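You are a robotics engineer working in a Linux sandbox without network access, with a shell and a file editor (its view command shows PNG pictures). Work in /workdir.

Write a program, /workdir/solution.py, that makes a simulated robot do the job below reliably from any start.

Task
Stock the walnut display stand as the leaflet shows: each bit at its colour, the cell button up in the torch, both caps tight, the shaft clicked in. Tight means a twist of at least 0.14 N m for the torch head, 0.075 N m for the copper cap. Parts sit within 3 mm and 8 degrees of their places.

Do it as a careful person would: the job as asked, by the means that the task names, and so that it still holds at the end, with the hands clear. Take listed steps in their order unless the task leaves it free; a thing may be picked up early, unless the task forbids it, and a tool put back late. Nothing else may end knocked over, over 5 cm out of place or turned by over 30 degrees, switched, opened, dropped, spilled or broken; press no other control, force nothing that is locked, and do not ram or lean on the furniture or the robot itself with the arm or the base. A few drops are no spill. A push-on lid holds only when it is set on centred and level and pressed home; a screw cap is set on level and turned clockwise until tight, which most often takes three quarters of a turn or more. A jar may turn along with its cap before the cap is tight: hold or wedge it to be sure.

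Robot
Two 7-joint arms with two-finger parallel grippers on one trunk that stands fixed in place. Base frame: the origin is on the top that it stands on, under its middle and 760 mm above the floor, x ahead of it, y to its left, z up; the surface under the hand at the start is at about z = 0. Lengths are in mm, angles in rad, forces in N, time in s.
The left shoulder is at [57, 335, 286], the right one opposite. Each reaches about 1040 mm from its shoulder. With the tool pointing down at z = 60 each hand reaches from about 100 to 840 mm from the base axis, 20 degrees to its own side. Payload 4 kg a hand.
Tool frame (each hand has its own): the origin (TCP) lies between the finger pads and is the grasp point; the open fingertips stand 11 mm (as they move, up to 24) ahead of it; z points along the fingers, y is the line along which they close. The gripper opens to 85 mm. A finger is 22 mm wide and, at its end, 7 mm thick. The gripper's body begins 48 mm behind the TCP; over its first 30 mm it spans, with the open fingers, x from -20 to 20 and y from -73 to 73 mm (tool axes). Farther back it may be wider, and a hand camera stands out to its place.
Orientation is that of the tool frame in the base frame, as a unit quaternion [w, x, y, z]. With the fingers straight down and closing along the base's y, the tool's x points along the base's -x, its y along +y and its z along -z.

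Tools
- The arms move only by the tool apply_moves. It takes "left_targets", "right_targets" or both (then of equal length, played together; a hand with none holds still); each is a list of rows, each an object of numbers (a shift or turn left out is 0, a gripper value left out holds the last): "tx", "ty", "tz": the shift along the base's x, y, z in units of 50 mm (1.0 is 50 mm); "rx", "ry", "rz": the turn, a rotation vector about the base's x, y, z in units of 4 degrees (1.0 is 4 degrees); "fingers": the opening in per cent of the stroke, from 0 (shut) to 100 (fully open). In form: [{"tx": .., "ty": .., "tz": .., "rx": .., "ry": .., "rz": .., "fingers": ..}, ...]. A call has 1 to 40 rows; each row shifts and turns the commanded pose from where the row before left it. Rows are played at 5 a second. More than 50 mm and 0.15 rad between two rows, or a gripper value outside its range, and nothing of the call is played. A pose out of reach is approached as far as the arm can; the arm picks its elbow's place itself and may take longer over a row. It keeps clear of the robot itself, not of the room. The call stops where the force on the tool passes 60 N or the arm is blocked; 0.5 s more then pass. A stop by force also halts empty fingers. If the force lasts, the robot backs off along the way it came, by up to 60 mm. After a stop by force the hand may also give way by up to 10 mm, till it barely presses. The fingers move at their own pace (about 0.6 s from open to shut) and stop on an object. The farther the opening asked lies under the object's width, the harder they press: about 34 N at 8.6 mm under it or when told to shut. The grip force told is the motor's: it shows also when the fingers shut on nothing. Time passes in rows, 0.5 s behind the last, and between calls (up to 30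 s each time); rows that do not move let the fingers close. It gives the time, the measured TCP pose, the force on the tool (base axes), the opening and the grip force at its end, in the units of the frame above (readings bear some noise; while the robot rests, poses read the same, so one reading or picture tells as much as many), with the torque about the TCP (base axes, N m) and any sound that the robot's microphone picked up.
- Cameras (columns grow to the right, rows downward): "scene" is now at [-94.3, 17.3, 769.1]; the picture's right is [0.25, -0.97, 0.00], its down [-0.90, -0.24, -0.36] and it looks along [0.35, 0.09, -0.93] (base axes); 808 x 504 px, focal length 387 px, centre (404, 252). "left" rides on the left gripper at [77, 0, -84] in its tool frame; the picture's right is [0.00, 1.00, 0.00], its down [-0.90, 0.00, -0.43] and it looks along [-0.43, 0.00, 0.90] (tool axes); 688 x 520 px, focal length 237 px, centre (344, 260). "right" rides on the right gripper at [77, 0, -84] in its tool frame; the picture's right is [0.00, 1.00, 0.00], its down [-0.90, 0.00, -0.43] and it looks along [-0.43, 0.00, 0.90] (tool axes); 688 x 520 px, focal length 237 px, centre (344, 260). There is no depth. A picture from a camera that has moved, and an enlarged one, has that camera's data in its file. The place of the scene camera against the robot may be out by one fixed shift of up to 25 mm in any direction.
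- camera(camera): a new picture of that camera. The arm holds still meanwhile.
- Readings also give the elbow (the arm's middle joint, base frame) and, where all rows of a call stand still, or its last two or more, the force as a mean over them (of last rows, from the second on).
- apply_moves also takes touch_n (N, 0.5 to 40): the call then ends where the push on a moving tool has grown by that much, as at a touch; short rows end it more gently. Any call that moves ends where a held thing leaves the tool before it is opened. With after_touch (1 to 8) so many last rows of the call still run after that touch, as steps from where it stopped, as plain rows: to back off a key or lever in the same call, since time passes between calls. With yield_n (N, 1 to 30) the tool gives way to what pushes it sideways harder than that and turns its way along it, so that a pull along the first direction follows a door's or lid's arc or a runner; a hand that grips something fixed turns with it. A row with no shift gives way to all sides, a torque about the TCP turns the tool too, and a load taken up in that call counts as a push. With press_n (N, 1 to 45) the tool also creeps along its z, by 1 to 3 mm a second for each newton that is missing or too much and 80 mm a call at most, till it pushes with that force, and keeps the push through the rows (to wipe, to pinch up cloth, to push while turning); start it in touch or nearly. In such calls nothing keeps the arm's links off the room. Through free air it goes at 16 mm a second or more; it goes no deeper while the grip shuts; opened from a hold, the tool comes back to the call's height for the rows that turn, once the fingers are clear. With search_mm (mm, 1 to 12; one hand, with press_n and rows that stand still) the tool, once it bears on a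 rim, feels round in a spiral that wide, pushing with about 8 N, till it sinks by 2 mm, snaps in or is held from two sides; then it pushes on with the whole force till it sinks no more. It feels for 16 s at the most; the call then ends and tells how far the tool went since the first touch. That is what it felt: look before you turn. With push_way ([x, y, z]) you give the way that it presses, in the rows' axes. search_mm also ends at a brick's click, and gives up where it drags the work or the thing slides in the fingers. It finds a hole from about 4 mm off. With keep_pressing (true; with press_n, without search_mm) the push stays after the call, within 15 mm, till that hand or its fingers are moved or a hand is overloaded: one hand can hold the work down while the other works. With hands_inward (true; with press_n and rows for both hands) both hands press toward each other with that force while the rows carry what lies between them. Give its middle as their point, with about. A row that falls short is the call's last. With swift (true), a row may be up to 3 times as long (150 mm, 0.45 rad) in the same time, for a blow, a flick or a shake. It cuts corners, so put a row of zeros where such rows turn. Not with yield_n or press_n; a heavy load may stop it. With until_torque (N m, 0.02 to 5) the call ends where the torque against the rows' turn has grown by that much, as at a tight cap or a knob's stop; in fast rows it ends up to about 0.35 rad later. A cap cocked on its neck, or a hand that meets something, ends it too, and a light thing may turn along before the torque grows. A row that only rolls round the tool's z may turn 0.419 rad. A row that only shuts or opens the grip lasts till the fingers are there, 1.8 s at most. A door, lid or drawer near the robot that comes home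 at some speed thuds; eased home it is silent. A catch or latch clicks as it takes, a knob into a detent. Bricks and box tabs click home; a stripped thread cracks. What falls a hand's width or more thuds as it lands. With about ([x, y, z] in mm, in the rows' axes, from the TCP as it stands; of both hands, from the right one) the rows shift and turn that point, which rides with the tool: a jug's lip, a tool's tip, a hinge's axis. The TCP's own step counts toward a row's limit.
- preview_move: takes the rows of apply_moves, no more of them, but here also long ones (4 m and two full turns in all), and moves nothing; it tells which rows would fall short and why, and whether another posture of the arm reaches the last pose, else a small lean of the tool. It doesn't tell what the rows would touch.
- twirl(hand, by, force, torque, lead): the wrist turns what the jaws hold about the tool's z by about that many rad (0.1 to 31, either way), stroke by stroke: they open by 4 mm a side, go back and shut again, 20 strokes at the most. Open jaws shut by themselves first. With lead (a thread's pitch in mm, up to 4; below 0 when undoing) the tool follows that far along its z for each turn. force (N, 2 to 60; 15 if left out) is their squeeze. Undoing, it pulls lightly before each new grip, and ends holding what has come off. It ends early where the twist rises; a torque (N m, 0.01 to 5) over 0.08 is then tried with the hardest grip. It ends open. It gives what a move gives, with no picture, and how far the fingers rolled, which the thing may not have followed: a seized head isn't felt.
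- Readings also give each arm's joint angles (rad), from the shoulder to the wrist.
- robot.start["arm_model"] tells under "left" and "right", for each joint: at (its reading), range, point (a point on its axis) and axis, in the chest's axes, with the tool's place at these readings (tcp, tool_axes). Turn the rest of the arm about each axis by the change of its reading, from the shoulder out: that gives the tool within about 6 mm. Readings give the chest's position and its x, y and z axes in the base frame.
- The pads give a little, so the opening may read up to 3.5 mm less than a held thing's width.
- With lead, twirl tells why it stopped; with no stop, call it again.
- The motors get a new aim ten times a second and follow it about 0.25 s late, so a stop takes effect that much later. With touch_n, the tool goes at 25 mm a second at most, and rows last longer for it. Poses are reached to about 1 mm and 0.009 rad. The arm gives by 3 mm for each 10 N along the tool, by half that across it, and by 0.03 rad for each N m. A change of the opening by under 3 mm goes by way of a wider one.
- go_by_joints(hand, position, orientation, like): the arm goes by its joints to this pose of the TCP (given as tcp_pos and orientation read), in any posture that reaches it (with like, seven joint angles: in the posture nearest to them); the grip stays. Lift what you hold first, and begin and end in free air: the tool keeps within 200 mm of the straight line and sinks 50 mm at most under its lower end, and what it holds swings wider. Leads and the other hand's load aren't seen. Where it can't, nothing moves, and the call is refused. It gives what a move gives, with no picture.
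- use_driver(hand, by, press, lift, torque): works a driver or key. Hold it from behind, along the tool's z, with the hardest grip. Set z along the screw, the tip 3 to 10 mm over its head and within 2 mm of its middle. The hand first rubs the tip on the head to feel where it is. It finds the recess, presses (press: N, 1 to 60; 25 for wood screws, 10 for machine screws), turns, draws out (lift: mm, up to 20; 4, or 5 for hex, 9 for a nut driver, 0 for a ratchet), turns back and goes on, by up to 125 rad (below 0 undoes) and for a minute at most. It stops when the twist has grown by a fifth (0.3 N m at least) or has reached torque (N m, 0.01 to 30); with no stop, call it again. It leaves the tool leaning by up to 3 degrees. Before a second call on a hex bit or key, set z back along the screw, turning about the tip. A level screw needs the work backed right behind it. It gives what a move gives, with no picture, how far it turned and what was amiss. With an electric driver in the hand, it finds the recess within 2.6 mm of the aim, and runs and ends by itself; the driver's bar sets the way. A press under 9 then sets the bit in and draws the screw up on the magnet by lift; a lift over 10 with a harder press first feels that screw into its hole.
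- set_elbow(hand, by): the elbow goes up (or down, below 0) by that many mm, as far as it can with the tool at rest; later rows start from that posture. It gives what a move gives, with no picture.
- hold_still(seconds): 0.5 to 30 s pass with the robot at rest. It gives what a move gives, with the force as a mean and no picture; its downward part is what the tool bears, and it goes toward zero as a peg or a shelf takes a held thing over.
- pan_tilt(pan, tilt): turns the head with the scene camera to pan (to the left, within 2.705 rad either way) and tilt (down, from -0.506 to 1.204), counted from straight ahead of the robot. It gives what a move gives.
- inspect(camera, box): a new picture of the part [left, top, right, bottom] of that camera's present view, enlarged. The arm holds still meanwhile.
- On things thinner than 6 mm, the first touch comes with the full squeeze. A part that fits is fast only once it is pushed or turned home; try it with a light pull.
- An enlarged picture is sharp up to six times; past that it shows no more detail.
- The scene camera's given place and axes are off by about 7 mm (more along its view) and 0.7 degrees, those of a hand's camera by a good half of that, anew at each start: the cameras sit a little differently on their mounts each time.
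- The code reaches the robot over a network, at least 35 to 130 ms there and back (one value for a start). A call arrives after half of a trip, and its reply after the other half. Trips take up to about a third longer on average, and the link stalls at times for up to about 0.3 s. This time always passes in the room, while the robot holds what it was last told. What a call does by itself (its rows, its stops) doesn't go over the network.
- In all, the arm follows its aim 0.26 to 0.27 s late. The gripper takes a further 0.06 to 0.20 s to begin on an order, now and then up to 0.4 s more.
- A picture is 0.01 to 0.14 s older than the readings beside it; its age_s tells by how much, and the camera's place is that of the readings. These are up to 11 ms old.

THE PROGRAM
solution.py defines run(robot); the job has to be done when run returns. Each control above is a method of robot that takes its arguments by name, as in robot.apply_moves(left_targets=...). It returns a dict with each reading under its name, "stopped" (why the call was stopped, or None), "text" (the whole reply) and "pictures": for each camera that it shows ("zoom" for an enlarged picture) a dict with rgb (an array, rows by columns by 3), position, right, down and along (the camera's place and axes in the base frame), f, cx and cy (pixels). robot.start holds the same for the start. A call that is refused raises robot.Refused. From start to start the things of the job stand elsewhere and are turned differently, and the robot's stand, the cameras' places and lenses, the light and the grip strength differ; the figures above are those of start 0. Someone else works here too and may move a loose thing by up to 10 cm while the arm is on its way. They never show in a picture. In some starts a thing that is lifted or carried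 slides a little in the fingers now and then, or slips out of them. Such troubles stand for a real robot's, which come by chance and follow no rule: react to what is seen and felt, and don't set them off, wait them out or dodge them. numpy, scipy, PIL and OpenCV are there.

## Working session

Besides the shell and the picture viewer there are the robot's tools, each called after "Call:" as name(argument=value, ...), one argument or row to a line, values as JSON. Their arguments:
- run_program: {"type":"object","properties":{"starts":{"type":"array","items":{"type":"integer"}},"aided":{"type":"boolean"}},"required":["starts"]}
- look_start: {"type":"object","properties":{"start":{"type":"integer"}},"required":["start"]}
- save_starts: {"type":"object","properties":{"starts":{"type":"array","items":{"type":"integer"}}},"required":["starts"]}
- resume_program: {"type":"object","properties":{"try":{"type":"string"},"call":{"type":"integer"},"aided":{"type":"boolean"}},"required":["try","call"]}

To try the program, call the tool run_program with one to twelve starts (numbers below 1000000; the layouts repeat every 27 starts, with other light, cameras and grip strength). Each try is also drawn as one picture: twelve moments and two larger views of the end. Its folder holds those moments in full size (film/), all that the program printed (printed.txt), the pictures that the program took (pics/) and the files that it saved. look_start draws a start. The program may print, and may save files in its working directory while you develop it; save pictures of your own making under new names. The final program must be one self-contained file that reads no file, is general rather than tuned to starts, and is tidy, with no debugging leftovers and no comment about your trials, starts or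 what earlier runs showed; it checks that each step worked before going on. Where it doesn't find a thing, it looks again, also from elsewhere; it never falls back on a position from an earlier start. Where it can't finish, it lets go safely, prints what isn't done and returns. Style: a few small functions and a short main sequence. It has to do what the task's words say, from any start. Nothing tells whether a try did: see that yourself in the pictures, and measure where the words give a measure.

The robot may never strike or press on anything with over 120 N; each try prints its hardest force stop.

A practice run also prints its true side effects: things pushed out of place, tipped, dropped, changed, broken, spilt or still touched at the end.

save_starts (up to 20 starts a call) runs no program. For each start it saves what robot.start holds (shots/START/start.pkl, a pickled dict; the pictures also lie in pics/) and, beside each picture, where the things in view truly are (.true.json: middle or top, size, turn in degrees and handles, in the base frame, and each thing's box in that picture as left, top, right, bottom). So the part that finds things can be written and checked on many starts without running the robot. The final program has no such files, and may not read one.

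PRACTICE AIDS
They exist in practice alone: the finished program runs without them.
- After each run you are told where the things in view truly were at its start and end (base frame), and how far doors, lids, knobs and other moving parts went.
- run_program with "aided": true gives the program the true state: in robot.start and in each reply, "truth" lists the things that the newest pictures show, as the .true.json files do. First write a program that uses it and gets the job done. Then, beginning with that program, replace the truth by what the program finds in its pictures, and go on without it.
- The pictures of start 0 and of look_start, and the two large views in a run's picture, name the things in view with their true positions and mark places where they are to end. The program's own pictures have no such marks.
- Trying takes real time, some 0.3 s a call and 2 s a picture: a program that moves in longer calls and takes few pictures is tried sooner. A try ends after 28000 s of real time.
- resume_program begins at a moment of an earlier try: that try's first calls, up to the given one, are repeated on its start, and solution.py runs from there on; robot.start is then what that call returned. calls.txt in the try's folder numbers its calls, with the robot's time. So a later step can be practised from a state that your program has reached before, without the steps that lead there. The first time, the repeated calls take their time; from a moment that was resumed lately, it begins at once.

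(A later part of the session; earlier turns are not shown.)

```bash
cd /workdir/dev; sed -n 1,330p src/e_job.py
```

```text
# ---------------------------------------------------------------- what is where

TOURS = [[(340, 190), (450, 400), (210, 330)],      # x and sideways distance of the hands for overviews
         [(330, 480), (480, 250), (230, 110)]]
SURE = 0.3                                          # support that counts as seeing a thing


class Bench:
    """All that is known about the hands and the things on the table."""

    def __init__(self, robot):
        self.hands = [Hand(robot, "right"), Hand(robot, "left")]
        self.stand, *self.trays = make_boards()
        self.leaflet = make_leaflet()
        self.parts = make_parts(self.stand, *self.trays)
        self.clutter = None                         # while the table is yet to be looked over
        self.first_views, self.first_solids = [], []
        self.failures, self.done = [], []
        for part in self.parts[4:]:
            part.parent, part.local = part.tray, pose(*part.nest)

    def things(self):
        """The things whose place is known."""
        def is_known(thing):
            return not isinstance(thing, Thing) or thing.local is not None and is_known(thing.parent)

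        return [thing for thing in [self.stand, *self.trays, self.leaflet, *self.parts] if is_known(thing)]

    def riders(self, board):
        return [part for part in self.parts if part.parent is board and part.local is not None]

    def obstacles(self, but=None):
        resting = [thing for thing in self.things() if thing is not but and not isinstance(thing.parent, Hand)]
        return Obstacles(solids_of(resting), np.full(GROUND.shape[:2], 125) if self.clutter is None else self.clutter)

    def lose(self, thing, news="is not where it was"):
        if isinstance(thing, Part) and thing in self.things():
            thing.last = thing.middle
        thing.parent = thing.local = self.clutter = None
        raise Mishap(f"the {thing.name} {news}")

    def screen(self):
        """The leaflet's solids, which hide what is behind them."""
        return [] if self.leaflet.local is None else solids_of([self.leaflet])

    def bad_luck(self, hand, tool):
        """The cost of poses like those in or over which the hand has failed before."""
        return sum(cost for other, failed, cost in self.failures if other is hand
                   and norm((tool - failed)[:2, 3]) < 25 and norm((tool - failed)[:3, :3]) < 0.55)


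def park(bench, hand):
    if not hand.parked:
        travel(bench, hand, hand.parking)
        hand.parked = True


def make_room(bench, hand):
    """Parks the other hand."""
    park(bench, next(other for other in bench.hands if other is not hand))


def tour(bench, stations):
    """Takes both hands from station to station high over the table; gives each hand as it arrives."""
    for x, y in stations:
        for hand in sorted(bench.hands, key=lambda hand: hand.sign * hand.measured[1, 3]):
            target = pose(x, y * hand.sign, 390) @ DOWN
            if hand.is_contorted():
                hand.move(raised(hand.aim, max(390 - hand.aim[2, 3], 0)))
                hand.by_joints(target)
            travel(bench, hand, target, 85)
        yield from bench.hands


def overviews(bench, stations):
    return [hand.picture((145, 0, 543, 301)) for hand in tour(bench, stations)]


def enlargements(bench, stations, points):
    """For each point, enlarged pictures of it from those stations that have it in plain view."""
    views = [[] for _ in points]
    for hand in tour(bench, stations) if points else ():
        taken, eye = [], hand.pose @ hand.lens.pose
        for point, own in zip(points, views):
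            x, y, z = apply(inv(eye), point)
            sightline = np.linspace(point, eye[:3, 3], 50)
            is_clear = np.all(floor_under(sightline, bench.screen() + TRUNK) < sightline[:, 2])
            if is_clear and abs(x) < z and -z < y < 0.25 * z and len(own) < 5:
                view = next((view for view in taken if view.shows(point, 160)), None) or hand.look(point, 110)
                taken.append(view)
                own.append(view)
    return views


def close_views(bench, hand):
    """Pictures of the stand from three places, with the wrist turned three ways."""
    x, y = bench.stand.pose[:2, 3]
    make_room(bench, hand)
    views = []
    for wrist, aside in ((2.1, -40), (0, 0), (-2.1, 40), (-1, 0), (1, 40)):
        tools = [pose(max(x, 215), y + aside * hand.sign, 175, yaw) @ pose(30) @ DOWN for yaw in range(0, 360, 10)]
        tool = min(tools, key=lambda tool: abs(posture(hand.sign, tool)[6] - wrist))
        if len(views) < 3 and hand.can_reach(tool):
            travel(bench, hand, tool)
            views.append(hand.picture((165, 40, 523, 311)))
    return views


def calibrate(bench, views):
    """Learns how each camera sits on its hand from pictures of the stand; tells whether that worked."""
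    stand = bench.stand
    if not any(find_board([view], stand, lift=10) > 1.3 * SURE for view in views):
        return False
    rough, matches = raised(stand.pose, -stand.pose[2, 3]), []
    yaws = np.arctan2(rough[1, 0], rough[0, 0]) / DEG + np.arange(-6, 7, 3)
    for view in views + [view for hand in bench.hands for view in close_views(bench, hand)]:
        if find_board([view], stand, yaws=yaws, lift=10) > SURE and norm((stand.pose - rough)[:2, 3]) < 30:
            matches.append(Match(view, stand, [], 3))
    stand.local = rough
    views = [match.view for match in matches]
    if len(views) < 6:
        return False
    unknowns = [(stand, rigid(rough[:3, 3]), (20, 20, 0, 0, 0, 5))]
    unknowns += [(hand.lens, LENS, (5, 5, 5, 0.5, 0.5, 0.5)) for hand in bench.hands]
    adjust([(view, stand) for view in views], unknowns, [], (15, 3, 2, 1.5, 1), matches)
    if min(support([view], [stand], []) for view in views) > 0.8 * SURE:
        return True
    for hand in bench.hands:
        hand.lens.local = LENS
    return False


def find_boards(bench, views):
    """Confirms or finds the stand, the trays and the leaflet; those not seen become unknown."""
    taken = []
    for board in [bench.stand, *bench.trays, bench.leaflet]:
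        riders = bench.riders(board)
        yaws = range(-110, -69, 2) if board is bench.leaflet else range(0, 360, 3)
        score = 0 if board.local is None else slide(views, board, riders, (4, 2), 5, riders) + 0.08
        if score < 1.3 * SURE:
            score, board.local = max((score, board.local), (find_board(views, board, riders, taken, yaws), board.local),
                                     key=lambda fit: fit[0])
        if score < 0.75 * SURE:
            board.local = None
        else:
            taken.append(board)
    for hand in bench.hands if bench.leaflet in taken else ():
        sheet = [apply(bench.leaflet.pose, bench.leaflet.holes[0])]
        paper = np.vstack([view.rgb[view.mask(sheet, -5)] for view in views if view.lens is hand.lens])
        if len(paper) > 2000:
            white = np.percentile(paper, 60, axis=0)
            hand.lens.gains = white.mean() / white


def cues_for(bench, part, views, earlier):
    """Marks in the overviews what has changed since earlier ones, or else what may be the part by its looks."""
    parts = [thing for thing in bench.things() if isinstance(thing, Part)]
    ignored, cues = solids_of(parts) + bench.screen(), []
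    holes = [apply(board.pose, hole) for board in bench.things() if board not in parts for hole in board.holes]
    stand = solids_of({bench.stand} & set(bench.things()))
    for view, before in itertools.zip_longest(views, earlier):
        if before:
            small = [hole for hole in holes if np.ptp(hole, axis=0).max() < 36]
            cues.append(cue(view, novelty(view, before, bench.first_solids), ignored + small))
        elif part.colour:
            cues.append(cue(view, without_long_patches(view, likeness(view, part.colour), part), ignored + stand))
        else:
            cues.append(cue(view, without_long_patches(view, novelty(view), part), ignored + holes))
    return cues


def settle(bench, part):
    """Notes what a part that was found stands in, or that it lies flat if it all but does."""
    for parent, place in part.places(bench.things()):
        off = inv(parent.pose @ place) @ part.pose
        is_there = norm((apply(off, part.centre) - part.centre) / [3, 3, 6]) < 1 and off[2, 2] > 0.98
        if is_there and (part.turns > 1 or part.faces == 24 or off[0, 0] > 0.99):
            part.parent, part.local = parent, place
            return
    up = grip_frames(part)[0][:3, 2]
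    if up @ part.pose[2, :3] > np.cos(4 * DEG):
        middle = rigid(part.middle)
        flat = middle @ rigid(turn=np.cross(part.pose[:3, :3] @ up, [0, 0, 1])) @ inv(middle) @ part.pose
        lowest = apply(flat, part.corners)[:, 2].min()
        floor = min((0, 19, 32), key=lambda z: abs(z - lowest))
        if abs(floor - lowest) < 3.2:
            part.local = raised(flat, floor - lowest)


def leads_for(bench, part, views, cues):
    """The places that deserve a closer look for a part."""
    others = bench.things()
    spots = sightings(cues, part, others)
    for parent, place in part.places(others) if bench.first_views else ():
        part.parent, part.local = parent, place
        if support(views, [part], others) > 0.7 * SURE:
            spots = [part.middle] + [spot for spot in spots if norm(spot - part.middle) > 25]
    part.parent = part.local = None
    return spots


def search(bench, parts, views, earlier, stations, least):
    """Looks closely at the places where the overviews suggest each part; the clearest finds come first."""
    leads, finds, others = [], [], bench.things()
    for part in parts:
        cues = cues_for(bench, part, views, earlier)
        if not bench.first_views and part.tray in others:
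            part.parent, part.local = part.tray, pose(*part.nest)
            if outline_scores(cues, part, part.pose[None, :3, :3], part.middle[None], 1.5)[0] > 0.32:
                continue
            part.parent = part.local = None
        leads += [(part, cues, spot) for spot in leads_for(bench, part, views, cues)]
    for (part, cues, spot), close in zip(leads, enlargements(bench, stations, [spot for *_, spot in leads])):
        if len(close) > 1:
            finds.append((examine(cues, close, part, spot, others) * nearness(part, spot), part, part.pose))
            part.local = None
    for score, part, where in sorted(finds, key=lambda find: -find[0]):
        gaps = [norm(other.middle - apply(where, part.centre)) for other in parts if other.local is not None]
        if score > least and part.local is None and min(gaps, default=99) > 18:
            part.put(None, where)
            settle(bench, part)


def survey(bench, wanted, views=None):
    """Looks over the table, from further stations too, till the boards and the parts wanted are found."""
    bench.clutter = None
    views, stations = views or overviews(bench, TOURS[0]), TOURS[0]
    for attempt in range(0 if bench.first_views else 1, 3):
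        if attempt == 2:
            views, stations = views + overviews(bench, TOURS[1]), TOURS[0] + TOURS[1]
        find_boards(bench, views)
        search(bench, [part for part in wanted if part.local is None], views,
               bench.first_views * (attempt != 1), stations[::-1], (0.4, 0.46, 0.36)[attempt])
        missing = [thing.name for thing in [bench.stand, *bench.trays, bench.leaflet, *wanted] if thing.local is None]
        if not missing:
            break
        print("Not seen so far:", ", ".join(missing))
    bench.clutter = map_clutter(views, bench.things(), bench.screen())


def get_bearings(bench):
    """Calibrates the cameras and finds everything, keeping the first pictures to compare later ones with."""
    for _ in range(3):
        views = overviews(bench, TOURS[0])
        if calibrate(bench, views):
            survey(bench, bench.parts[:4], views)
            bench.first_views = views
            bench.first_solids = solids_of(thing for thing in bench.things() if isinstance(thing, Part))
            return
    raise Mishap("the stand cannot be made out")


def sight(bench, view, thing, least=SURE):
    """Refines the place of a thing from a close picture; tells whether it is there."""
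    before, others = thing.local, bench.things()
    if isinstance(thing, Part):
        score = refit([view], thing, others, 2 if thing.parent else 7)
    else:
        score = slide([view], thing, others, (4, 2, 1), 4, bench.riders(thing) if thing in bench.trays else ())
    if score < SURE:
        thing.local = before
    return score >= least


def look_down(bench, point):
    """A close picture of a point from above."""
    def cost(tool):
        return (strain(hand, tool) + obstacles.crowding(tool, 85) + norm(tool[:3, 3] - point) / 10
                + abs(posture(hand.sign, tool)[6] - hand.reading("joint angles")[6]))

    hand, obstacles = bench.hands[int(point[1] > 0)], bench.obstacles()
    make_room(bench, hand)
    travel(bench, hand, min((pose(point[0] + ahead, point[1], z, yaw) @ DOWN for ahead in (0, 100)
                             for z in (170, 240, 310) for yaw in range(0, 360, 30)), key=cost), 85)
    return hand.look(point, 100)


def reconsider(bench, view, part):
    """Checks in a close picture which way up and round a part is."""
    before = part.parent, part.local
    part.put(None, part.pose)
    if refit_loose(view, part, bench.things()) > 1.3 * SURE:
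        settle(bench, part)
    else:
        part.parent, part.local = before


def match_bits(bench, rail):
    """Gives each bit the hole in the rail whose dot has its colour."""
    view = look_down(bench, rail.middle)
    check_place(bench, view, rail)
    reconsider(bench, view, rail)
    if rail.parent is not rail.holder:
        raise Mishap("the bit rail is the wrong way round")
    dots = np.array([dot_colour(view, rail, x) for x, _ in RAIL_HOLES])
    bits = [part for part in bench.parts if part.holder is rail]
    view = look_down(bench, apply(rail.tray.pose, (0, -3, 30)))
    if not sight(bench, view, rail.tray):
        bench.lose(rail.tray)
    bands = [side_colour(view, bit) for bit in bits]
    seen = [support([view], [bit], bench.things()) for bit in bits]
    misfit = np.abs(np.subtract.outer(dots, bands)) - np.outer(1 - np.abs(dots), seen)
    places = [(bit.nest, bit.parent, bit.local) for bit in bits]
    for bit, dot, k in zip(bits, dots, linear_sum_assignment(misfit)[1]):
        bit.nest, bit.parent, bit.local = places[k]
        bit.colour = (np.angle(dot) / DEG, 20, 0.2) if abs(dot) > 0.5 else None


# ---------------------------------------------------------------- the steps

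def hover_over(tool, opening):
    """A pose above a grasp from which the camera sees the part and the fingers are clear of it."""
    lowest = apply(tool, hand_points(round(opening)))[:, 2].min()
    return raised(tool, max(70, 100 - lowest))


def check_place(bench, view, part):
    """Refines the place of a part, or of what it rides on, from a close picture."""
    if part.parent and not sight(bench, view, part.parent):
        bench.lose(part.parent)
    parent, local, score = part.parent, part.local, support([view], [part], bench.things())
    if parent is None or score < 1.3 * SURE:
        found = refit([view], part, bench.things(), 7) if parent else refit_loose(view, part, bench.things())
        if parent and (found < score + 0.08 or local[2, 3] < 10):   # what stands in a hole cannot shift
            part.local, found = local, max(score, found - 0.08)
        if found < 0.9 * SURE:
            bench.lose(part)
    if part.name == "compass" and part.pose[2, 2] > 0.9:
        part.local = part.local @ pose(yaw=needle_turn(view, part))
```

```bash
cd /workdir/dev; sed -n 331,614p src/e_job.py
```

```text
def shove(bench, part):
    """Pushes a part that the fingers cannot get round to where there is more room."""
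    hand, start, end = Planner(bench, part).shove()
    make_room(bench, hand)
    travel(bench, hand, hover_over(start, 0), 0)
    hand.move(start, 5, touch_n=4) or hand.move(end, 5, touch_n=10)
    hand.move(hover_over(hand.aim, 0), 15)
    bench.failures.append((hand, start, 20))
    bench.lose(part, "had to be pushed clear")


def approach(bench, part):
    """Plans, hovers over the part and looks, till the picture bears out the plan."""
    for _ in range(5):
        plan = plan_move(bench, part) or shove(bench, part)
        hand, assumed, span = plan.hand, part.pose, plan.grip.span
        tool = assumed @ plan.grip.tool
        spare = bench.obstacles().clearance(apply(hover_over(tool, span), hand_points(round(span + GAP))))
        travel(bench, hand, hover_over(tool, span), span + GAP + 2 * max(spare, 0))
        if "fall short" in hand.preview(path(hand.aim, raised(tool, -6))):
            bench.failures.append((hand, tool, 10))
            continue
        check_place(bench, hand.look(part.middle, 110 if part.parent else 25 + part.size.max() / 2), part)
        moved = inv(assumed) @ part.pose
        if norm(moved[:3, 3]) < 5 and norm(turn_of(moved)[:2 if part.faces == part.turns == 24 else 3]) < 10 * DEG:
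            return plan
    raise Mishap(f"the {part.name} cannot be got at")


def pick(bench, part, plan):
    """Lowers the fingers round the part, feeling for anything in the way, shuts them and lifts."""
    hand, above, tool, span = plan.hand, plan.hand.aim, part.pose @ plan.grip.tool, plan.grip.span
    heights, tips = part.heights, apply(tool, hand_points(round(span)))[:, 2].min()
    thin = tips < heights.min() + 1.3
    touched = (hand.play(path(hand.aim, raised(tool, heights.max() + 8 - tips), 5), span + GAP, touch_n=6)
               or hand.move(raised(tool, -1.5 * thin), 2.5 if thin else 5, touch_n=2.5 if thin else 4))
    leeway = 1.8 if touched else max((heights.max() - tips) / 4, 2.6)
    blocked = hand.pose[2, 3] - tool[2, 3] > leeway or not hand.is_at(tool)
    off = (inv(tool) @ hand.pose)[:3, 3] * [0.7, 0, 0.7]
    if not blocked:
        hand.grip(0)
    if blocked or not -4.5 < hand.opening - span < 3.5:
        hand.grip(span + GAP + 4)
        hand.move(raised(hand.aim, above[2, 3] - hand.aim[2, 3]), 15)
        bench.failures.append((hand, tool, 4))
        bench.lose(part, "was missed by the fingers")
    part.parent, part.local = hand, inv(plan.grip.tool @ rigid(off))
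    hand.load, hand.hold, hand.span, hand.heard = part, part.local, hand.opening, ""
    hand.move(raised(hand.aim, 20), 7)


def take_aim(bench, hand, goal, slid=None):
    """Looks at the load and the goal together; gives the tool's pose that puts the one in the other.

    slid is how much farther down than thought the load hangs, if a touch on the goal's rim has told that.
    """
    part, is_first = hand.load, slid is None
    mouth = apply(goal.pose, part.centre)
    mouth[2] = apply(goal.pose, part.corners)[:, 2].min() + goal.depth
    view = hand.look(mouth + [0, 0, 18], 100) if is_first else hand.look(mouth + [0, 0, 8], 50)
    if goal.parent and unit(view.eye[:3, 3] - mouth)[2] > 0.5:
        board = goal.parent.parent or goal.parent
        if is_first and not sight(bench, view, board):
            bench.lose(board)
        if goal.parent is not board:
            sight(bench, view, goal.parent)
    if not is_first and abs(slid) > 2:
        part.put(hand, raised(part.pose, -slid))
    fit_roll(view, part, bench.things(), is_first)
    if not is_first:
        fit_swing(view, part, bench.things())
    return goal.pose @ inv(part.local)


def is_caught(hand, lift, reach):
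    """Whether the load is in its hole or on its thread: lifted off any rim, it is then still held from the side."""
    lifted = raised(hand.aim, lift)
    hand.move(lifted)
    held = hand.move(lifted @ pose(y=reach), reach / 3, touch_n=3)
    hand.move(lifted)
    return bool(held)


def press_home(hand, goal, tool, floor):
    """Presses on with a slender load; tells whether it is in, by feel if the tool stays high above its floor."""
    if 1.2 < hand.pose[2, 3] - tool[2, 3] < goal.depth - 1.4:
        hand.move(raised(tool, -3.5), 2.5, touch_n=10)
    if hand.pose[2, 3] - floor < goal.depth / 3:
        return True
    if not is_caught(hand, 2, 4.5):
        return False
    hand.move(raised(hand.aim, -6), 2, touch_n=8)
    return True


def press_flat(hand, _goal, tool, floor):
    """The same for a wide load, which may tip on the rim: it is slid to either end of its hole between pushes."""
    along, met = unit(np.cross(tool[:3, 1], [0, 0, 1])), []
    overhang = (hand.load.middle - hand.pose[:3, 3]) @ along
    for shift in np.sign(overhang) * np.array([0, -4, 4, -4]):
        if shift:
            hand.move(raised(hand.aim, 1.5))
            met.append(hand.move(rigid(shift * along) @ raised(tool, hand.aim[2, 3] - tool[2, 3]), 1, touch_n=3))
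        if hand.pose[2, 3] - floor > 1.2:
            hand.move(raised(hand.aim, floor - 4 - hand.aim[2, 3]), 2.5, touch_n=8)
        if hand.pose[2, 3] - floor < 1.2 and (abs(overhang) < 25 or shift * overhang < 0):  # a far end is not felt
            return True
    return all(met[1:])


def click_in(hand, goal):
    hand.move(raised(hand.aim, -8 - goal.depth), 2.5, touch_n=22)
    return "snap" in hand.heard or "click" in hand.heard


def insert(bench, hand, goal, tool):
    """Lowers the load into its goal. Where it lands on the rim, looks, lifts a little and aims again."""
    part = hand.load
    press = press_flat if part.size[0] > 40 else press_home
    for aside in 0, 0, 0, 1.3, -1.3, 1.2j, -1.2j, 2.6, -2.6, 3.9, -3.9:  # mostly along the camera's view
        aside *= complex(*unit(((tool @ LENS)[:3, 3] - part.middle)[:2]))
        aimed = pose(aside.real, aside.imag) @ tool
        inside = raised(aimed, max(goal.depth - 3, -2.5))
        if not hand.move(raised(aimed, goal.depth + 3), 5, touch_n=5):
            hand.play(path(hand.aim, inside, 1.2) + path(inside, raised(aimed, -2.5 if goal.drop else -7), 2.5),
                      touch_n=5)
        short = hand.pose[2, 3] - tool[2, 3]
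        floor = min(tool[2, 3], (goal.pose @ inv(hand.hold))[2, 3])   # whether the load has slid or not
        if press(hand, goal, aimed, floor):
            return click_in(hand, goal) if part.clicks and goal.parent is part.holder else True
        tool = take_aim(bench, hand, goal, short - goal.depth)
    return False


def set_on(bench, hand, goal, tool):
    """Lowers a cap on its neck. Where it lands on the rim, rubs it lightly round till the thread catches."""
    turns = np.arange(32)
    spiral = np.minimum(1 + turns / 8, 4.5) * np.exp(0.9j * turns)
    for attempt in range(4):
        hand.move(raised(tool, goal.depth + 3), 5, touch_n=5) or hand.move(raised(tool, -7), 1.2, touch_n=4)
        short = hand.pose[2, 3] - tool[2, 3]
        if attempt:
            pressed = raised(hand.aim, -1.2)
            hand.play([pose(spot.real, spot.imag) @ pressed for spot in spiral] + [pressed])
        if is_caught(hand, 5.5, 6):
            return bool(hand.move(raised(tool, -7), 2, touch_n=4))
        tool = take_aim(bench, hand, goal, short - goal.depth)
    return False


def set_down(_bench, hand, goal, tool):
    """Lowers the load till it touches the table."""
    lowest = raised(tool, min((goal.pose @ inv(hand.hold) - tool)[2, 3], 0) - 7)
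    hand.move(raised(tool, 3), 5, touch_n=5) or hand.move(lowest, 1.5, touch_n=5)
    return hand.pose[2, 3] - tool[2, 3] < 5


def let_go(hand):
    """Opens the fingers and draws the hand back."""
    hand.load = None
    hand.grip(hand.span + GAP + 1)
    hand.move(hover_over(hand.aim, hand.span), 15)


def put(bench, hand, goal):
    """Carries the load to a goal, puts it in and lets go."""
    part = hand.load
    lower = set_on if part.torque and goal.parent is part.holder else insert if goal.depth > 1 else set_down
    for _ in range(2):
        travel(bench, hand, raised(goal.pose @ inv(part.local), goal.depth + SLIDE))
        if lower(bench, hand, goal, take_aim(bench, hand, goal)):
            part.parent, part.local = goal.parent, goal.local
            let_go(hand)
            return
        hand.move(raised(hand.aim, 10), 10)
    bench.failures.append((hand, hand.aim, 4))
    raise Mishap(f"the {part.name} does not go in")


def put_back(bench, hand, origin):
    """Returns the load to where it came from, or else lowers it till it touches something and lets go."""
    part = hand.load
    try:
        put(bench, hand, origin)
    except Mishap:
        if hand.load:
            hand.move(raised(hand.aim, -hand.aim[2, 3]), 5, touch_n=4)
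            let_go(hand)
        bench.lose(part, "could not be put back")


def confirm(bench, hand, part):
    """Looks, if need be from two heights, whether a part that was let go is where it should be."""
    for least in 1.1 * SURE, 0.9 * SURE:
        view = hand.look(part.middle, 70)
        if tally([view], [part], bench.things())[1] < 40 or sight(bench, view, part, least):
            return
        hand.move(raised(hand.aim, 50))
    bench.lose(part)


def carry(bench, part):
    """Takes a part one move nearer to its seat; if that fails, back to where it was."""
    plan = approach(bench, part)
    sunk = solids_of([part.parent])[0][:, 2].max() - part.heights.min() if part.parent else 0
    origin = Goal(part.parent, part.local, sunk)
    pick(bench, part, plan)
    try:
        put(bench, plan.hand, plan.goal)
    except Mishap:
        if plan.hand.load:
            put_back(bench, plan.hand, origin)
        raise
    if part.parent:
        confirm(bench, plan.hand, part)


def screw(bench, part):
    """Turns a cap that sits on its neck clockwise till it is tight."""
    obstacles, (span, _, length) = bench.obstacles(but=part), part.size
    grip = pose(z=part.holds[0] + 1) @ DOWN @ pose(z=-fingertip(span))

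    def cost(hand, yaw):
        sweep = [part.pose @ pose(yaw=yaw - back) @ grip for back in range(0, 136, 45)]
        wrist = hand.sign * posture(hand.sign, sweep[0])[6]
        return (4 * hand.parked + abs(wrist + 1) + bench.bad_luck(hand, sweep[0])
                + sum(strain(hand, tool) + obstacles.crowding(tool, span + GAP) for tool in sweep))

    hand, yaw = min(itertools.product(bench.hands, range(0, 360, 20)), key=lambda way: cost(*way))
    tool = part.pose @ pose(yaw=yaw) @ grip
    make_room(bench, hand)
    travel(bench, hand, hover_over(tool, span), span + GAP + 4)
    hand.move(raised(tool, length), 20)
    reason = hand.move(tool, 5, touch_n=4)
    for _ in range(4):
        reason = reason or hand.call("twirl", hand=hand.side, by=24, force=15, torque=part.torque, lead=1.5)
    sunk = tool[2, 3] - hand.measured[2, 3]
    hand.grip(span + GAP + 4)
    hand.move(hover_over(hand.aim, span), 15)
    if "torque asked for" not in (reason or ""):
        bench.failures.append((hand, tool, 4))
        bench.lose(part, "is not tight")
    part.local = raised(part.local, -np.clip(sunk, 0, 4))
    confirm(bench, hand, part)


def stock(bench, part):
    """Gets one part into its place, looking afresh after each mishap."""
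    for _ in range(12):
        try:
            if bench.clutter is None or part not in bench.things():
                survey(bench, [part])
                if part in bench.things() and part.parent is None:
                    reconsider(bench, look_down(bench, part.middle), part)
            if not {part, bench.stand} <= set(bench.things()):
                return
            if part.parent is not part.holder:
                carry(bench, part)
            if part.parent is part.holder:
                if part.torque:
                    screw(bench, part)
                if part.name == "bit rail" and part.tray in bench.things():
                    match_bits(bench, part)
                bench.done.append(part)
                return
        except Mishap as mishap:
            print(f"{part.name}: {mishap}")


def run(robot):
    bench = Bench(robot)
    try:
        get_bearings(bench)
        for part in bench.parts:
            if part.holder is bench.stand or part.holder in bench.done:
                stock(bench, part)
    except Mishap as mishap:
        print(mishap)
    for hand in bench.hands:
        with contextlib.suppress(Mishap):
            park(bench, hand)
    undone = [part.name for part in bench.parts if part not in bench.done]
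    print("Not done: " + ", ".join(undone) if undone else "The stand is stocked.")
```

```bash
cd /workdir/dev; cat src/c_motion.py src/d_plan.py
```

```text
# ---------------------------------------------------------------- moving a hand

SLIDE = 33  # how far a load may slide down between the pads on its way


def path(start, end, step=40, whole_turns=0):
    """Poses from start to end, a row apart: a straight line, a swing of the tool's z and a roll."""
    axis = np.cross(start[:3, 2], end[:3, 2])
    swing = unit(axis) * np.arctan2(norm(axis), start[:3, 2] @ end[:3, 2])
    roll = turn_of(inv(rigid(turn=swing) @ start) @ end)[2] + 2 * np.pi * whole_turns
    shift = (end - start)[:3, 3]
    count = int(np.ceil(max(norm(shift) / step, np.hypot(norm(swing), roll) / 0.145) - 0.01))
    poses = []
    for share in np.arange(1, count + 1) / max(count, 1):
        poses.append(rigid(turn=swing * share) @ start @ rigid(turn=(0, 0, roll * share)))
        poses[-1][:3, 3] = start[:3, 3] + shift * share
    return poses


def rows_through(poses):
    keys = "tx", "ty", "tz", "rx", "ry", "rz"
    return [dict(zip(keys, map(float, [*(b - a)[:3, 3] / 50, *turn_of(b @ inv(a)) / (4 * DEG)])))
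            for a, b in zip(poses, poses[1:])]


class Hand:
    """One arm with its gripper and camera.

    pose is where the tool is. aim is where its rows count from: the robot does not tell it, and
    the tool scatters round it, the more so after long rows, so it is averaged over the moves since a stop.
    """

    def __init__(self, robot, side):
        self.robot, self.side, self.sign = robot, side, 1 if side == "left" else -1
        self.lens = Lens(side + " camera", local=LENS)
        self.parking = pose(290, 520 * self.sign, 330, 150 * self.sign) @ DOWN
        self.reply, self.parked = robot.start, False
        self.load, self.hold, self.span = None, None, 0     # the part held; its pose and width as it was gripped
        self.pose, self.aim, self.moves, self.heard = self.measured, self.measured, 0, ""
        self.lens.compare(reported_pose(robot.start["pictures"][side]), self.measured)

    def reading(self, name):
        return self.reply[f"{self.side}_{name}"]

    @property
    def measured(self):
        w, *xyz = self.reading("orientation")
        return rigid(self.reading("tcp_pos"), Rotation.from_quat([*xyz, w]).as_rotvec())

    @property
    def opening(self):
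        return self.reading("opening")

    def call(self, control, stride=20, **arguments):
        """Uses a control that ends with a step of about that stride; tells why it stopped, if it did."""
        try:
            self.reply = getattr(self.robot, control)(**arguments)
        except self.robot.Refused as refusal:
            self.aim, self.moves = self.pose, 1
            return str(refusal)
        before, self.pose = self.pose, self.measured
        self.heard += self.reply.get("heard") or ""
        if self.reply["stopped"] or not self.is_at(self.aim):
            self.aim, self.moves = self.pose, 1
        elif norm((self.pose - before)[:3, 3]) > 2:
            weight = 1 / (1 + (stride / 20) ** 2)
            self.moves = min(self.moves + weight, 8)
            self.aim = blend(self.aim, self.pose, weight / self.moves)
        self.check_load()
        return self.reply["stopped"]

    def rows(self, rows, **guard):
        stride = 50 * norm([rows[-1].get(key, 0) for key in ("tx", "ty", "tz")])
        return self.call("apply_moves", stride, **{self.side + "_targets": rows}, **guard)

    def play(self, poses, opening=None, **guard):
        """Goes through poses; tells why it stopped, if it did."""
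        for first in range(0, len(poses), 40):
            stretch = poses[first:first + 40]
            rows, self.aim = rows_through([self.aim, *stretch]), stretch[-1]
            if opening is not None:
                rows[len(rows) // 2]["fingers"] = min(opening / 0.85, 100)
            reason = self.rows(rows, **guard)
            if reason or not self.is_at(stretch[-1]):
                return reason
        return None

    def move(self, target, step=40, **guard):
        return self.play(path(self.aim, target, step), **guard)

    def grip(self, opening):
        self.rows([{"fingers": min(opening / 0.85, 100)}])

    def check_load(self):
        """Notes the loss of what the hand should hold."""
        if self.load and self.opening < self.span / 2:
            part, self.load = self.load, None
            part.last, part.parent, part.local = part.middle, None, None
            raise Mishap(f"the {part.name} slipped out of the fingers")

    def is_at(self, target):
        off = inv(target) @ self.measured
        return norm(off[:3, 3]) < 6 and norm(turn_of(off)) < 0.04

    def preview(self, poses):
        return self.robot.preview_move(**{self.side + "_targets": rows_through([self.aim, *poses])})["text"]

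    def can_reach(self, target, opening=85):
        """Whether the robot knows a posture that takes the tool there, clear of its own body."""
        poses = path(self.aim, raised(target, 120), whole_turns=self.way_round(target))[::-4][::-1]
        text = self.preview([*poses, target])
        if "fall short" in text and self.opening > opening + 3:
            self.grip(opening)  # the preview goes by the fingers as they are
            return self.can_reach(target)
        return "fall short" not in text or "another" in text

    def by_joints(self, target):
        """Goes to a pose in free air and takes the usual posture there."""
        *xyz, w = Rotation.from_matrix(target[:3, :3]).as_quat()
        self.aim, self.moves = target, 8
        self.call("go_by_joints", hand=self.side, position=target[:3, 3].tolist(),
                  orientation=[float(value) for value in (w, *xyz)],
                  like=unwound(posture(self.sign, target)).tolist())

    def is_contorted(self):
        """Whether the elbow or the wrist has strayed from the usual posture."""
        off = np.abs(self.reading("joint angles") - unwound(posture(self.sign, self.measured)))
        return (norm(self.reading("elbow") - elbow_for(self.sign, self.measured)) > 160
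                or np.any(off[:6] > [1.6, 0.7, 1.6, 0.7, 1.6, 0.7]))

    def way_round(self, target):
        """The whole turns to add to the shortest roll so that the wrist stays within its range."""
        wanted = self.sign * (posture(self.sign, target)[6] - self.reading("joint angles")[6])
        return round((wanted - turn_of(inv(self.pose) @ target)[2]) / (2 * np.pi))

    def picture(self, box):
        picture = self.robot.inspect(camera=self.side, box=[int(round(side)) for side in box])["pictures"]["zoom"]
        self.lens.compare(reported_pose(picture), self.measured)
        view = View(picture, self.lens, self.opening)
        self.pose = view.tool
        return view

    def look(self, point, half_width):
        """An enlarged picture of what lies round a point."""
        camera = self.robot.start["pictures"][self.side]
        x, y, z = apply(inv(self.measured @ self.lens.pose), point)
        size = np.array(camera["rgb"].shape[1::-1])
        half = size / 2 * np.clip(2 * camera["f"] * half_width / z / size[0], 1 / 6, 0.99)
        centre = np.clip([camera["cx"] + camera["f"] * x / z, camera["cy"] + camera["f"] * y / z], half, size - half)
        return self.picture([*centre - half, *centre + half])


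def route(hand, target, obstacles):
    """Poses along a low way over to a target that keeps the hand and its load clear of everything."""
    points = hand_points(round(hand.opening))[::3]
    if hand.load:
        slid = raised(hand.pose @ hand.load.local, 10 - SLIDE)
        points = np.vstack([points, apply(inv(hand.pose) @ slid, hand.load.corners)])
    heights = np.array([hand.aim[2, 3], target[2, 3]])
    start, end = raised(hand.aim, heights.min() - heights[0]), raised(target, heights.min() - heights[1])
    straight = [start, *path(start, end, 30 if hand.load else 38, hand.way_round(target))]
    shares, sideways = np.linspace(0, 1, len(straight)), unit(np.cross((end - start)[:3, 3], [0, 0, 1]))
    ways = []
    for bulge in (0, -40, 40, -80, 80) if len(straight) > 4 else (0,):
        poses = [rigid(bulge * np.sin(np.pi * share) * sideways) @ where for share, where in zip(shares, straight)]
        rise = obstacles.headroom(np.vstack([apply(where, points) for where in poses]))
        rises = np.interp(shares, (0, 1), np.maximum(heights - heights.min(), rise))
        poses = [raised(where, by) for where, by in zip(poses, rises)]
        if not bulge or min(slack(hand.sign, where) for where in poses) > 0.15:
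            gap = obstacles.clearance(np.vstack([apply(where, points) for where in poses]))
            ways.append((max(rise, 0) * bool(hand.load) + abs(bulge) / 3 - 10 * gap, poses))
    return min(ways, key=lambda way: way[0])[1]


def glide(hand, target, obstacles, opening=None):
    """Takes a hand up, over and down to a pose by rows; tells whether it got there."""
    corners = [hand.aim, *route(hand, target, obstacles), target]
    hand.play([where for start, end in zip(corners, corners[1:]) for where in path(start, end, 45)], opening)
    return hand.is_at(target)


def travel(bench, hand, target, opening=None):
    """Takes a hand to a pose in free air, changing the arm's posture where it is in the way."""
    if hand.parked:
        hand.parked, hand.moves = False, 0.2
    obstacles = bench.obstacles()
    if hand.is_contorted():
        hand.move(raised(route(hand, target, obstacles)[0], 70))
        hand.by_joints(hand.aim)
    if glide(hand, target, obstacles, opening):
        return
    way = route(hand, target, obstacles)
    up, over = (raised(end, max(way[0][2, 3], way[-1][2, 3]) + 90 - end[2, 3]) for end in (hand.aim, target))
    hand.move(up)
    hand.by_joints(over)
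    if not hand.is_at(over):
        glide(hand, raised(hand.parking, 70), obstacles)
        hand.by_joints(hand.aim)
    if not glide(hand, target, obstacles, opening):
        bench.failures.append((hand, target, 10))
        raise Mishap(f"the {hand.side} hand cannot get there")
# ---------------------------------------------------------------- choosing a grasp

LEANS = 0, 15, -15, 28, -28, 42, -42, 56    # of the tool, for a part that stays the same way up
TIPPING_LEANS = 25, 35, 45, 55, 65          # for one that is turned a quarter over on its way
WIDEST = 78                                 # that the fingers can take


@dataclass
class Goal:
    """Where a part is to rest: on what (None for the table) and in which pose on it."""
    parent: Thing
    local: np.ndarray
    depth: float = 0    # how far it is put in
    drop: float = 0     # how much farther it slides in when let go
    cost: float = 0

    @property
    def pose(self):
        """The part's pose when it is let go."""
        return raised(self.local if self.parent is None else self.parent.pose @ self.local, self.drop)


@dataclass
class Grip:
    tool: np.ndarray    # the tool's pose on the part
    span: float         # the part's width between the pads
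    up: np.ndarray      # the part's own direction that is up when it is put down
    cost: float


@dataclass
class Plan:
    hand: Hand
    grip: Grip
    goal: Goal
    cost: float


def grip_frames(part):
    """Frames on a part whose z is up as it rests, and along whose y the fingers can close."""
    up = part.pose[2, :3]
    if abs(up[2]) > 0.75:
        return [pose(pitch=0 if up[2] > 0 else 180) @ pose(yaw=360 * k / part.faces) for k in range(part.faces)]
    step = {2: 90, 6: 30, 24: 0.1}[part.faces]
    side = pose(yaw=step * round(np.arctan2(up[1], up[0]) / DEG / step), pitch=90)
    return [side @ pose(yaw=yaw) for yaw in (0, 90, 180, 270)]


def tip_level(corners, reach):
    """Where along an axis the fingertips end: by reach past the part's middle, or just short of its end."""
    low, middle = corners.min(), (corners.min() + corners.max()) / 2
    return max(low + 0.4 + 0.15 * (middle - low), middle - reach)


def keeping_holds(part, frame, corners):
    """Holds that keep a part the same way up: x and z of the fingertips' middle, lean and cost."""
    touching = corners[corners[:, 1] > corners[:, 1].max() - 0.2]
    holds, offsets, top, middle = part.holds, part.offsets, touching[:, 2].max(), 0
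    if part.upset(frame[:3, 2]):
        middle, aside = (corners[:, 0].min() + corners[:, 0].max()) / 2, max(np.ptp(corners[:, 0]) / 4, 7)
        offsets = [by for by in aside * np.array([0, 0.5, -0.5, 1, -1])
                   if touching[:, 0].min() - 8 < middle + by < touching[:, 0].max() + 8]
        holds = [tip_level(corners[:, 2], 9), top - 7]
    for lean, (rank, hold), offset in itertools.product(LEANS, enumerate(holds), offsets):
        sine, cost = np.sin(lean * DEG), 0.7 * rank + abs(offset) / 30
        if hold < top:
            yield middle + offset - sine * min((top - hold) / 3, 10), hold + 11 * abs(sine), lean, cost
        if hold < top - 17 and abs(lean) > 40:  # a shallower hold for tight places
            yield middle + offset, hold + 11 * abs(sine), lean, cost + 1.5


def tipping_holds(part, frame, corners, side):
    """The same for holds that tip a part over till the frame's x, or its opposite, is up."""
    along = side * corners[:, 0]
    touching = along[corners[:, 1] > corners[:, 1].max() - 0.2]
    for lean in TIPPING_LEANS:
        sine, cosine = np.sin(lean * DEG), np.cos(lean * DEG)
        low = tip_level(corners[:, 2], 22 * sine)
        bite = (corners[:, 2].min() + corners[:, 2].max()) / 2 - low
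        holds = [*part.holds, part.depth + 1.5] if side * frame[2, 0] > 0.9 else []
        for hold in [*holds, tip_level(along, 22 * cosine)]:
            covered = hold + 22 * cosine + bite * np.array([-cosine / sine, sine / cosine])
            overlap = min(covered[1], touching.max()) - max(covered[0], touching.min())
            if overlap > -0.5:
                yield side * (hold + 11 * cosine), low + 11 * sine, side * lean, 8 / (overlap + 2)


def grips(part):
    """The ways to hold a part as it rests, the best first."""
    found = []
    for frame in grip_frames(part):
        corners = apply(inv(frame), part.corners)
        span, y = np.ptp(corners[:, 1]), (corners[:, 1].min() + corners[:, 1].max()) / 2
        kinds = [(frame[:3, 2], keeping_holds(part, frame, corners))]
        if part.upset(frame[:3, 2]):
            kinds += [(side * frame[:3, 0], tipping_holds(part, frame, corners, side)) for side in (1, -1)]
        for up, holds in kinds if span < WIDEST else ():
            for x, z, lean, cost in holds:
                tool = frame @ pose(x, y, z, pitch=lean) @ DOWN @ pose(z=-fingertip(span))
                leans = np.arccos(np.clip(-np.array([part.pose[2, :3], up]) @ tool[:3, 2], -1, 1)) / DEG
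                found.append(Grip(tool, span, up, cost + np.mean((leans / 15) ** 1.5) + span / 20))
    return sorted(found, key=lambda grip: grip.cost)


def strain(hand, tool):
    """0 if the arm takes a pose with ease, more as it gets awkward, and infinite if it cannot."""
    free = min(slack(hand.sign, tool), slack(hand.sign, raised(tool, 90)) + 0.05)
    wrist = apply(tool, [0, 0, -WRIST])
    if free < 0.04 or norm((wrist - SHOULDER * [1, -hand.sign, 1])[:2]) < 150:
        return np.inf
    return 30 * max(0.45 - free, 0) ** 2 + max(-hand.sign * tool[1, 3] - 30, 0) / 60


class Planner:
    """Weighs the ways to move one part while all else stays where it is."""

    def __init__(self, bench, part):
        self.bench, self.part, self.obstacles, self.costs = bench, part, bench.obstacles(but=part), {}

    def cost_at(self, hand, tool, span):
        key = hand.side, round(span), np.round(tool * [30, 30, 30, 1.5]).astype(int).tobytes()
        if key not in self.costs:
            cost = strain(hand, tool)
            self.costs[key] = cost if cost == np.inf else cost + self.obstacles.crowding(tool, span + GAP)
        return self.costs[key] + self.bench.bad_luck(hand, tool)

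    def blindness(self, tool, goal):
        """0 if the hand's camera looks well down on a goal, more as its view gets grazing or is blocked."""
        eye, mouth = (tool @ LENS)[:3, 3], goal.pose[:3, 3] + [0, 0, goal.depth]
        sightline = np.linspace(mouth, eye, 40)[4:]
        blocks = near_by(self.obstacles.blocks, sightline, 3)
        is_blocked = any(np.hypot(*distances(sightline, block)).min() < 3 for block in blocks)
        return 20 * max(0.5 - unit(eye - mouth)[2], 0) + 2.5 * is_blocked

    def best(self, goals):
        """The easiest way to take the part to one of the goals; None if there is none."""
        best, least, goals = None, np.inf, sorted(goals, key=lambda goal: goal.cost)
        ends = np.reshape([goal.pose for goal in goals], (-1, 4, 4))
        for grip, hand in itertools.product(grips(self.part), self.bench.hands):
            pick, cost = self.part.pose @ grip.tool, grip.cost + hand.parked
            fitting = np.abs(ends[:, 2, 2] - grip.up[2]) < 0.1
            if not fitting.any() or cost + goals[0].cost >= least or self.cost_at(hand, pick, grip.span) == np.inf:
                continue
            wrist = posture(hand.sign, pick)[6]
            cost += self.cost_at(hand, pick, grip.span) + 0.2 * abs(wrist - hand.reading("joint angles")[6])
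            for goal, end in zip(itertools.compress(goals, fitting), ends[fitting] @ grip.tool):
                rolled = 1 - goal.pose[2, :3] @ grip.up
                total = cost + goal.cost + 12 * (rolled > 0.01) + 10 * rolled
                if total < least:
                    total += self.cost_at(hand, end, grip.span)
                if total < least:
                    total += 0.2 * abs(wrist - posture(hand.sign, end)[6]) + self.blindness(end, goal)
                if total < least:
                    best, least = Plan(hand, grip, goal, total), total
        return best

    def seats(self):
        """The seat in each way round; failing that, the part may be let go once it is a third in."""
        part = self.part
        ways = [(part.depth, part.drop, 0)] + [(part.depth / 3, part.drop + part.depth * 2 / 3, 8)] * (part.depth > 5)
        return [Goal(part.holder, pose(*part.seat) @ pose(yaw=360 * k / part.turns), *way)
                for way in ways for k in range(part.turns)]

    def rests(self):
        """Poses in which the part could be set down on bare table, or back in its nest."""
        part, room = self.part, self.obstacles.room()
        frames = [frame for frame in grip_frames(part)[:4] if np.ptp(part.corners @ frame[:3, 1]) < WIDEST]
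        ups = [frame[:3, axis] * side for frame in frames[:1 if abs(part.pose[2, 2]) > 0.75 else 2]
               for axis, side in ((2, 1), (0, 1), (0, -1))]
        for up, spot in itertools.product(np.unique(np.round(ups, 5) + 0, axis=0), list(free_spots(room, part))):
            turn = rigid(turn=Rotation.align_vectors([[0, 0, 1]], [up])[0].as_rotvec()) @ rigid(-part.centre)
            corners = apply(turn, part.corners)
            lowest, height = corners[:, 2].min(), np.ptp(corners[:, 2])
            slender = height / min(cv2.minAreaRect(corners[corners[:, 2] < lowest + height / 2, :2].astype("f"))[1])
            for yaw in range(0, 360, 30) if slender < 8.3 and part.upset(up) <= part.upset(part.pose[2]) else ():
                where = pose(*spot, yaw) @ raised(turn, -lowest)
                if map_value(room, apply(where, [*part.corners, part.centre])).min() > 9:
                    yield Goal(None, where, cost=slender ** 2 / 8)
        yield Goal(part.tray, pose(*part.nest), 19 - apply(pose(*part.nest), part.corners)[:, 2].min())

    def detours(self):
        """The rests in each way round, with the cost of going on from them to the seat."""
        part, origin, goals, seats = self.part, (self.part.parent, self.part.local), [], self.seats()
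        for rest in list(self.rests()):
            part.parent, part.local = rest.parent, rest.local
            onward = self.best(seats)
            cost = rest.cost + 4 + (onward.cost if onward else 40 + 20 * part.upset(part.pose[2]))
            goals += [Goal(rest.parent, rest.local @ pose(yaw=yaw), rest.depth, cost=cost)
                      for yaw in range(0, 360, 360 // min(part.faces, part.turns))]
        part.parent, part.local = origin
        return goals

    def shove(self):
        """A hand, and the first and last pose of its shut fingers as they push the part toward more room."""
        corners, room, ways = apply(self.part.pose, self.part.corners), self.obstacles.room(), []
        hull = cv2.convexHull(corners[:, :2].astype(np.float32))[:, 0]
        outline = dotted(sides_of([level(hull, 0)]), 2)[0]
        for heading, length in itertools.product(range(0, 360, 10), (25, 50, 90, 140, 200)):
            way = pose(*self.part.middle[:2], corners[:, 2].min() + 1.5, heading)
            track = apply(way, np.outer(np.linspace(0, length, 20), [1, 0, 0]))
            if map_value(room, track).min() > 0 and 70 < track[-1, 0] < 520:
                along, aside, _ = apply(inv(way), outline).T
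                gained = min(map_value(room, outline + length * way[:3, 0]).min(), 40)
                ways.append((length / 15 - gained, way @ pose(along[np.abs(aside) < 12].min()), length))
        for _, way, length in sorted(ways, key=lambda way: way[0])[:60]:
            options = []
            for hand, yaw, lean in itertools.product(self.bench.hands, range(0, 360, 90), (0, 25, -25)):
                tools = [way @ pose(x, 0, abs(lean) / 5, yaw, lean) @ DOWN @ pose(z=-fingertip(0))
                         for x in np.linspace(-18, length - 10, 4)]
                options.append((sum(self.cost_at(hand, tool, -GAP) for tool in tools), hand, tools[0], tools[-1]))
            cost, *best = min(options, key=lambda option: option[0])
            if cost < 60:
                return best
        return self.bench.lose(self.part, "is where no hand can get at it")


def free_spots(room, part, count=6):
    """Bare places on the table, those at a handy distance from the robot first."""
    merit = np.minimum(room, 60) - np.abs(GROUND[..., 0] - 320) / 8 - norm(GROUND - part.middle, axis=2) / 30
    merit[(room < 25) | (np.abs(GROUND[..., 0] - 330) > 180) | (np.abs(GROUND[..., 1]) > 470)] = -np.inf
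    while count and merit.max() > -np.inf:
        spot, count = GROUND[np.unravel_index(merit.argmax(), merit.shape)], count - 1
        merit[norm(GROUND - spot, axis=2) < 90] = -np.inf
        yield spot


def plan_move(bench, part):
    """The easiest move toward the seat whose two ends the robot says that it can reach, if there is one."""
    planner = Planner(bench, part)
    goals, detours = planner.seats(), None
    for _ in range(15):
        plan = planner.best(goals)
        if detours is None and (plan is None or plan.cost > 22):
            detours = planner.detours()
            goals += detours
            plan = planner.best(goals)
        if plan is None:
            break
        make_room(bench, plan.hand)
        ends = (end @ plan.grip.tool for end in (part.pose, plan.goal.pose))
        beyond = next((tool for tool in ends if not plan.hand.can_reach(tool, plan.grip.span + GAP)), None)
        if beyond is None:
            return plan
        bench.failures.append((plan.hand, beyond, 100))
    return None
```

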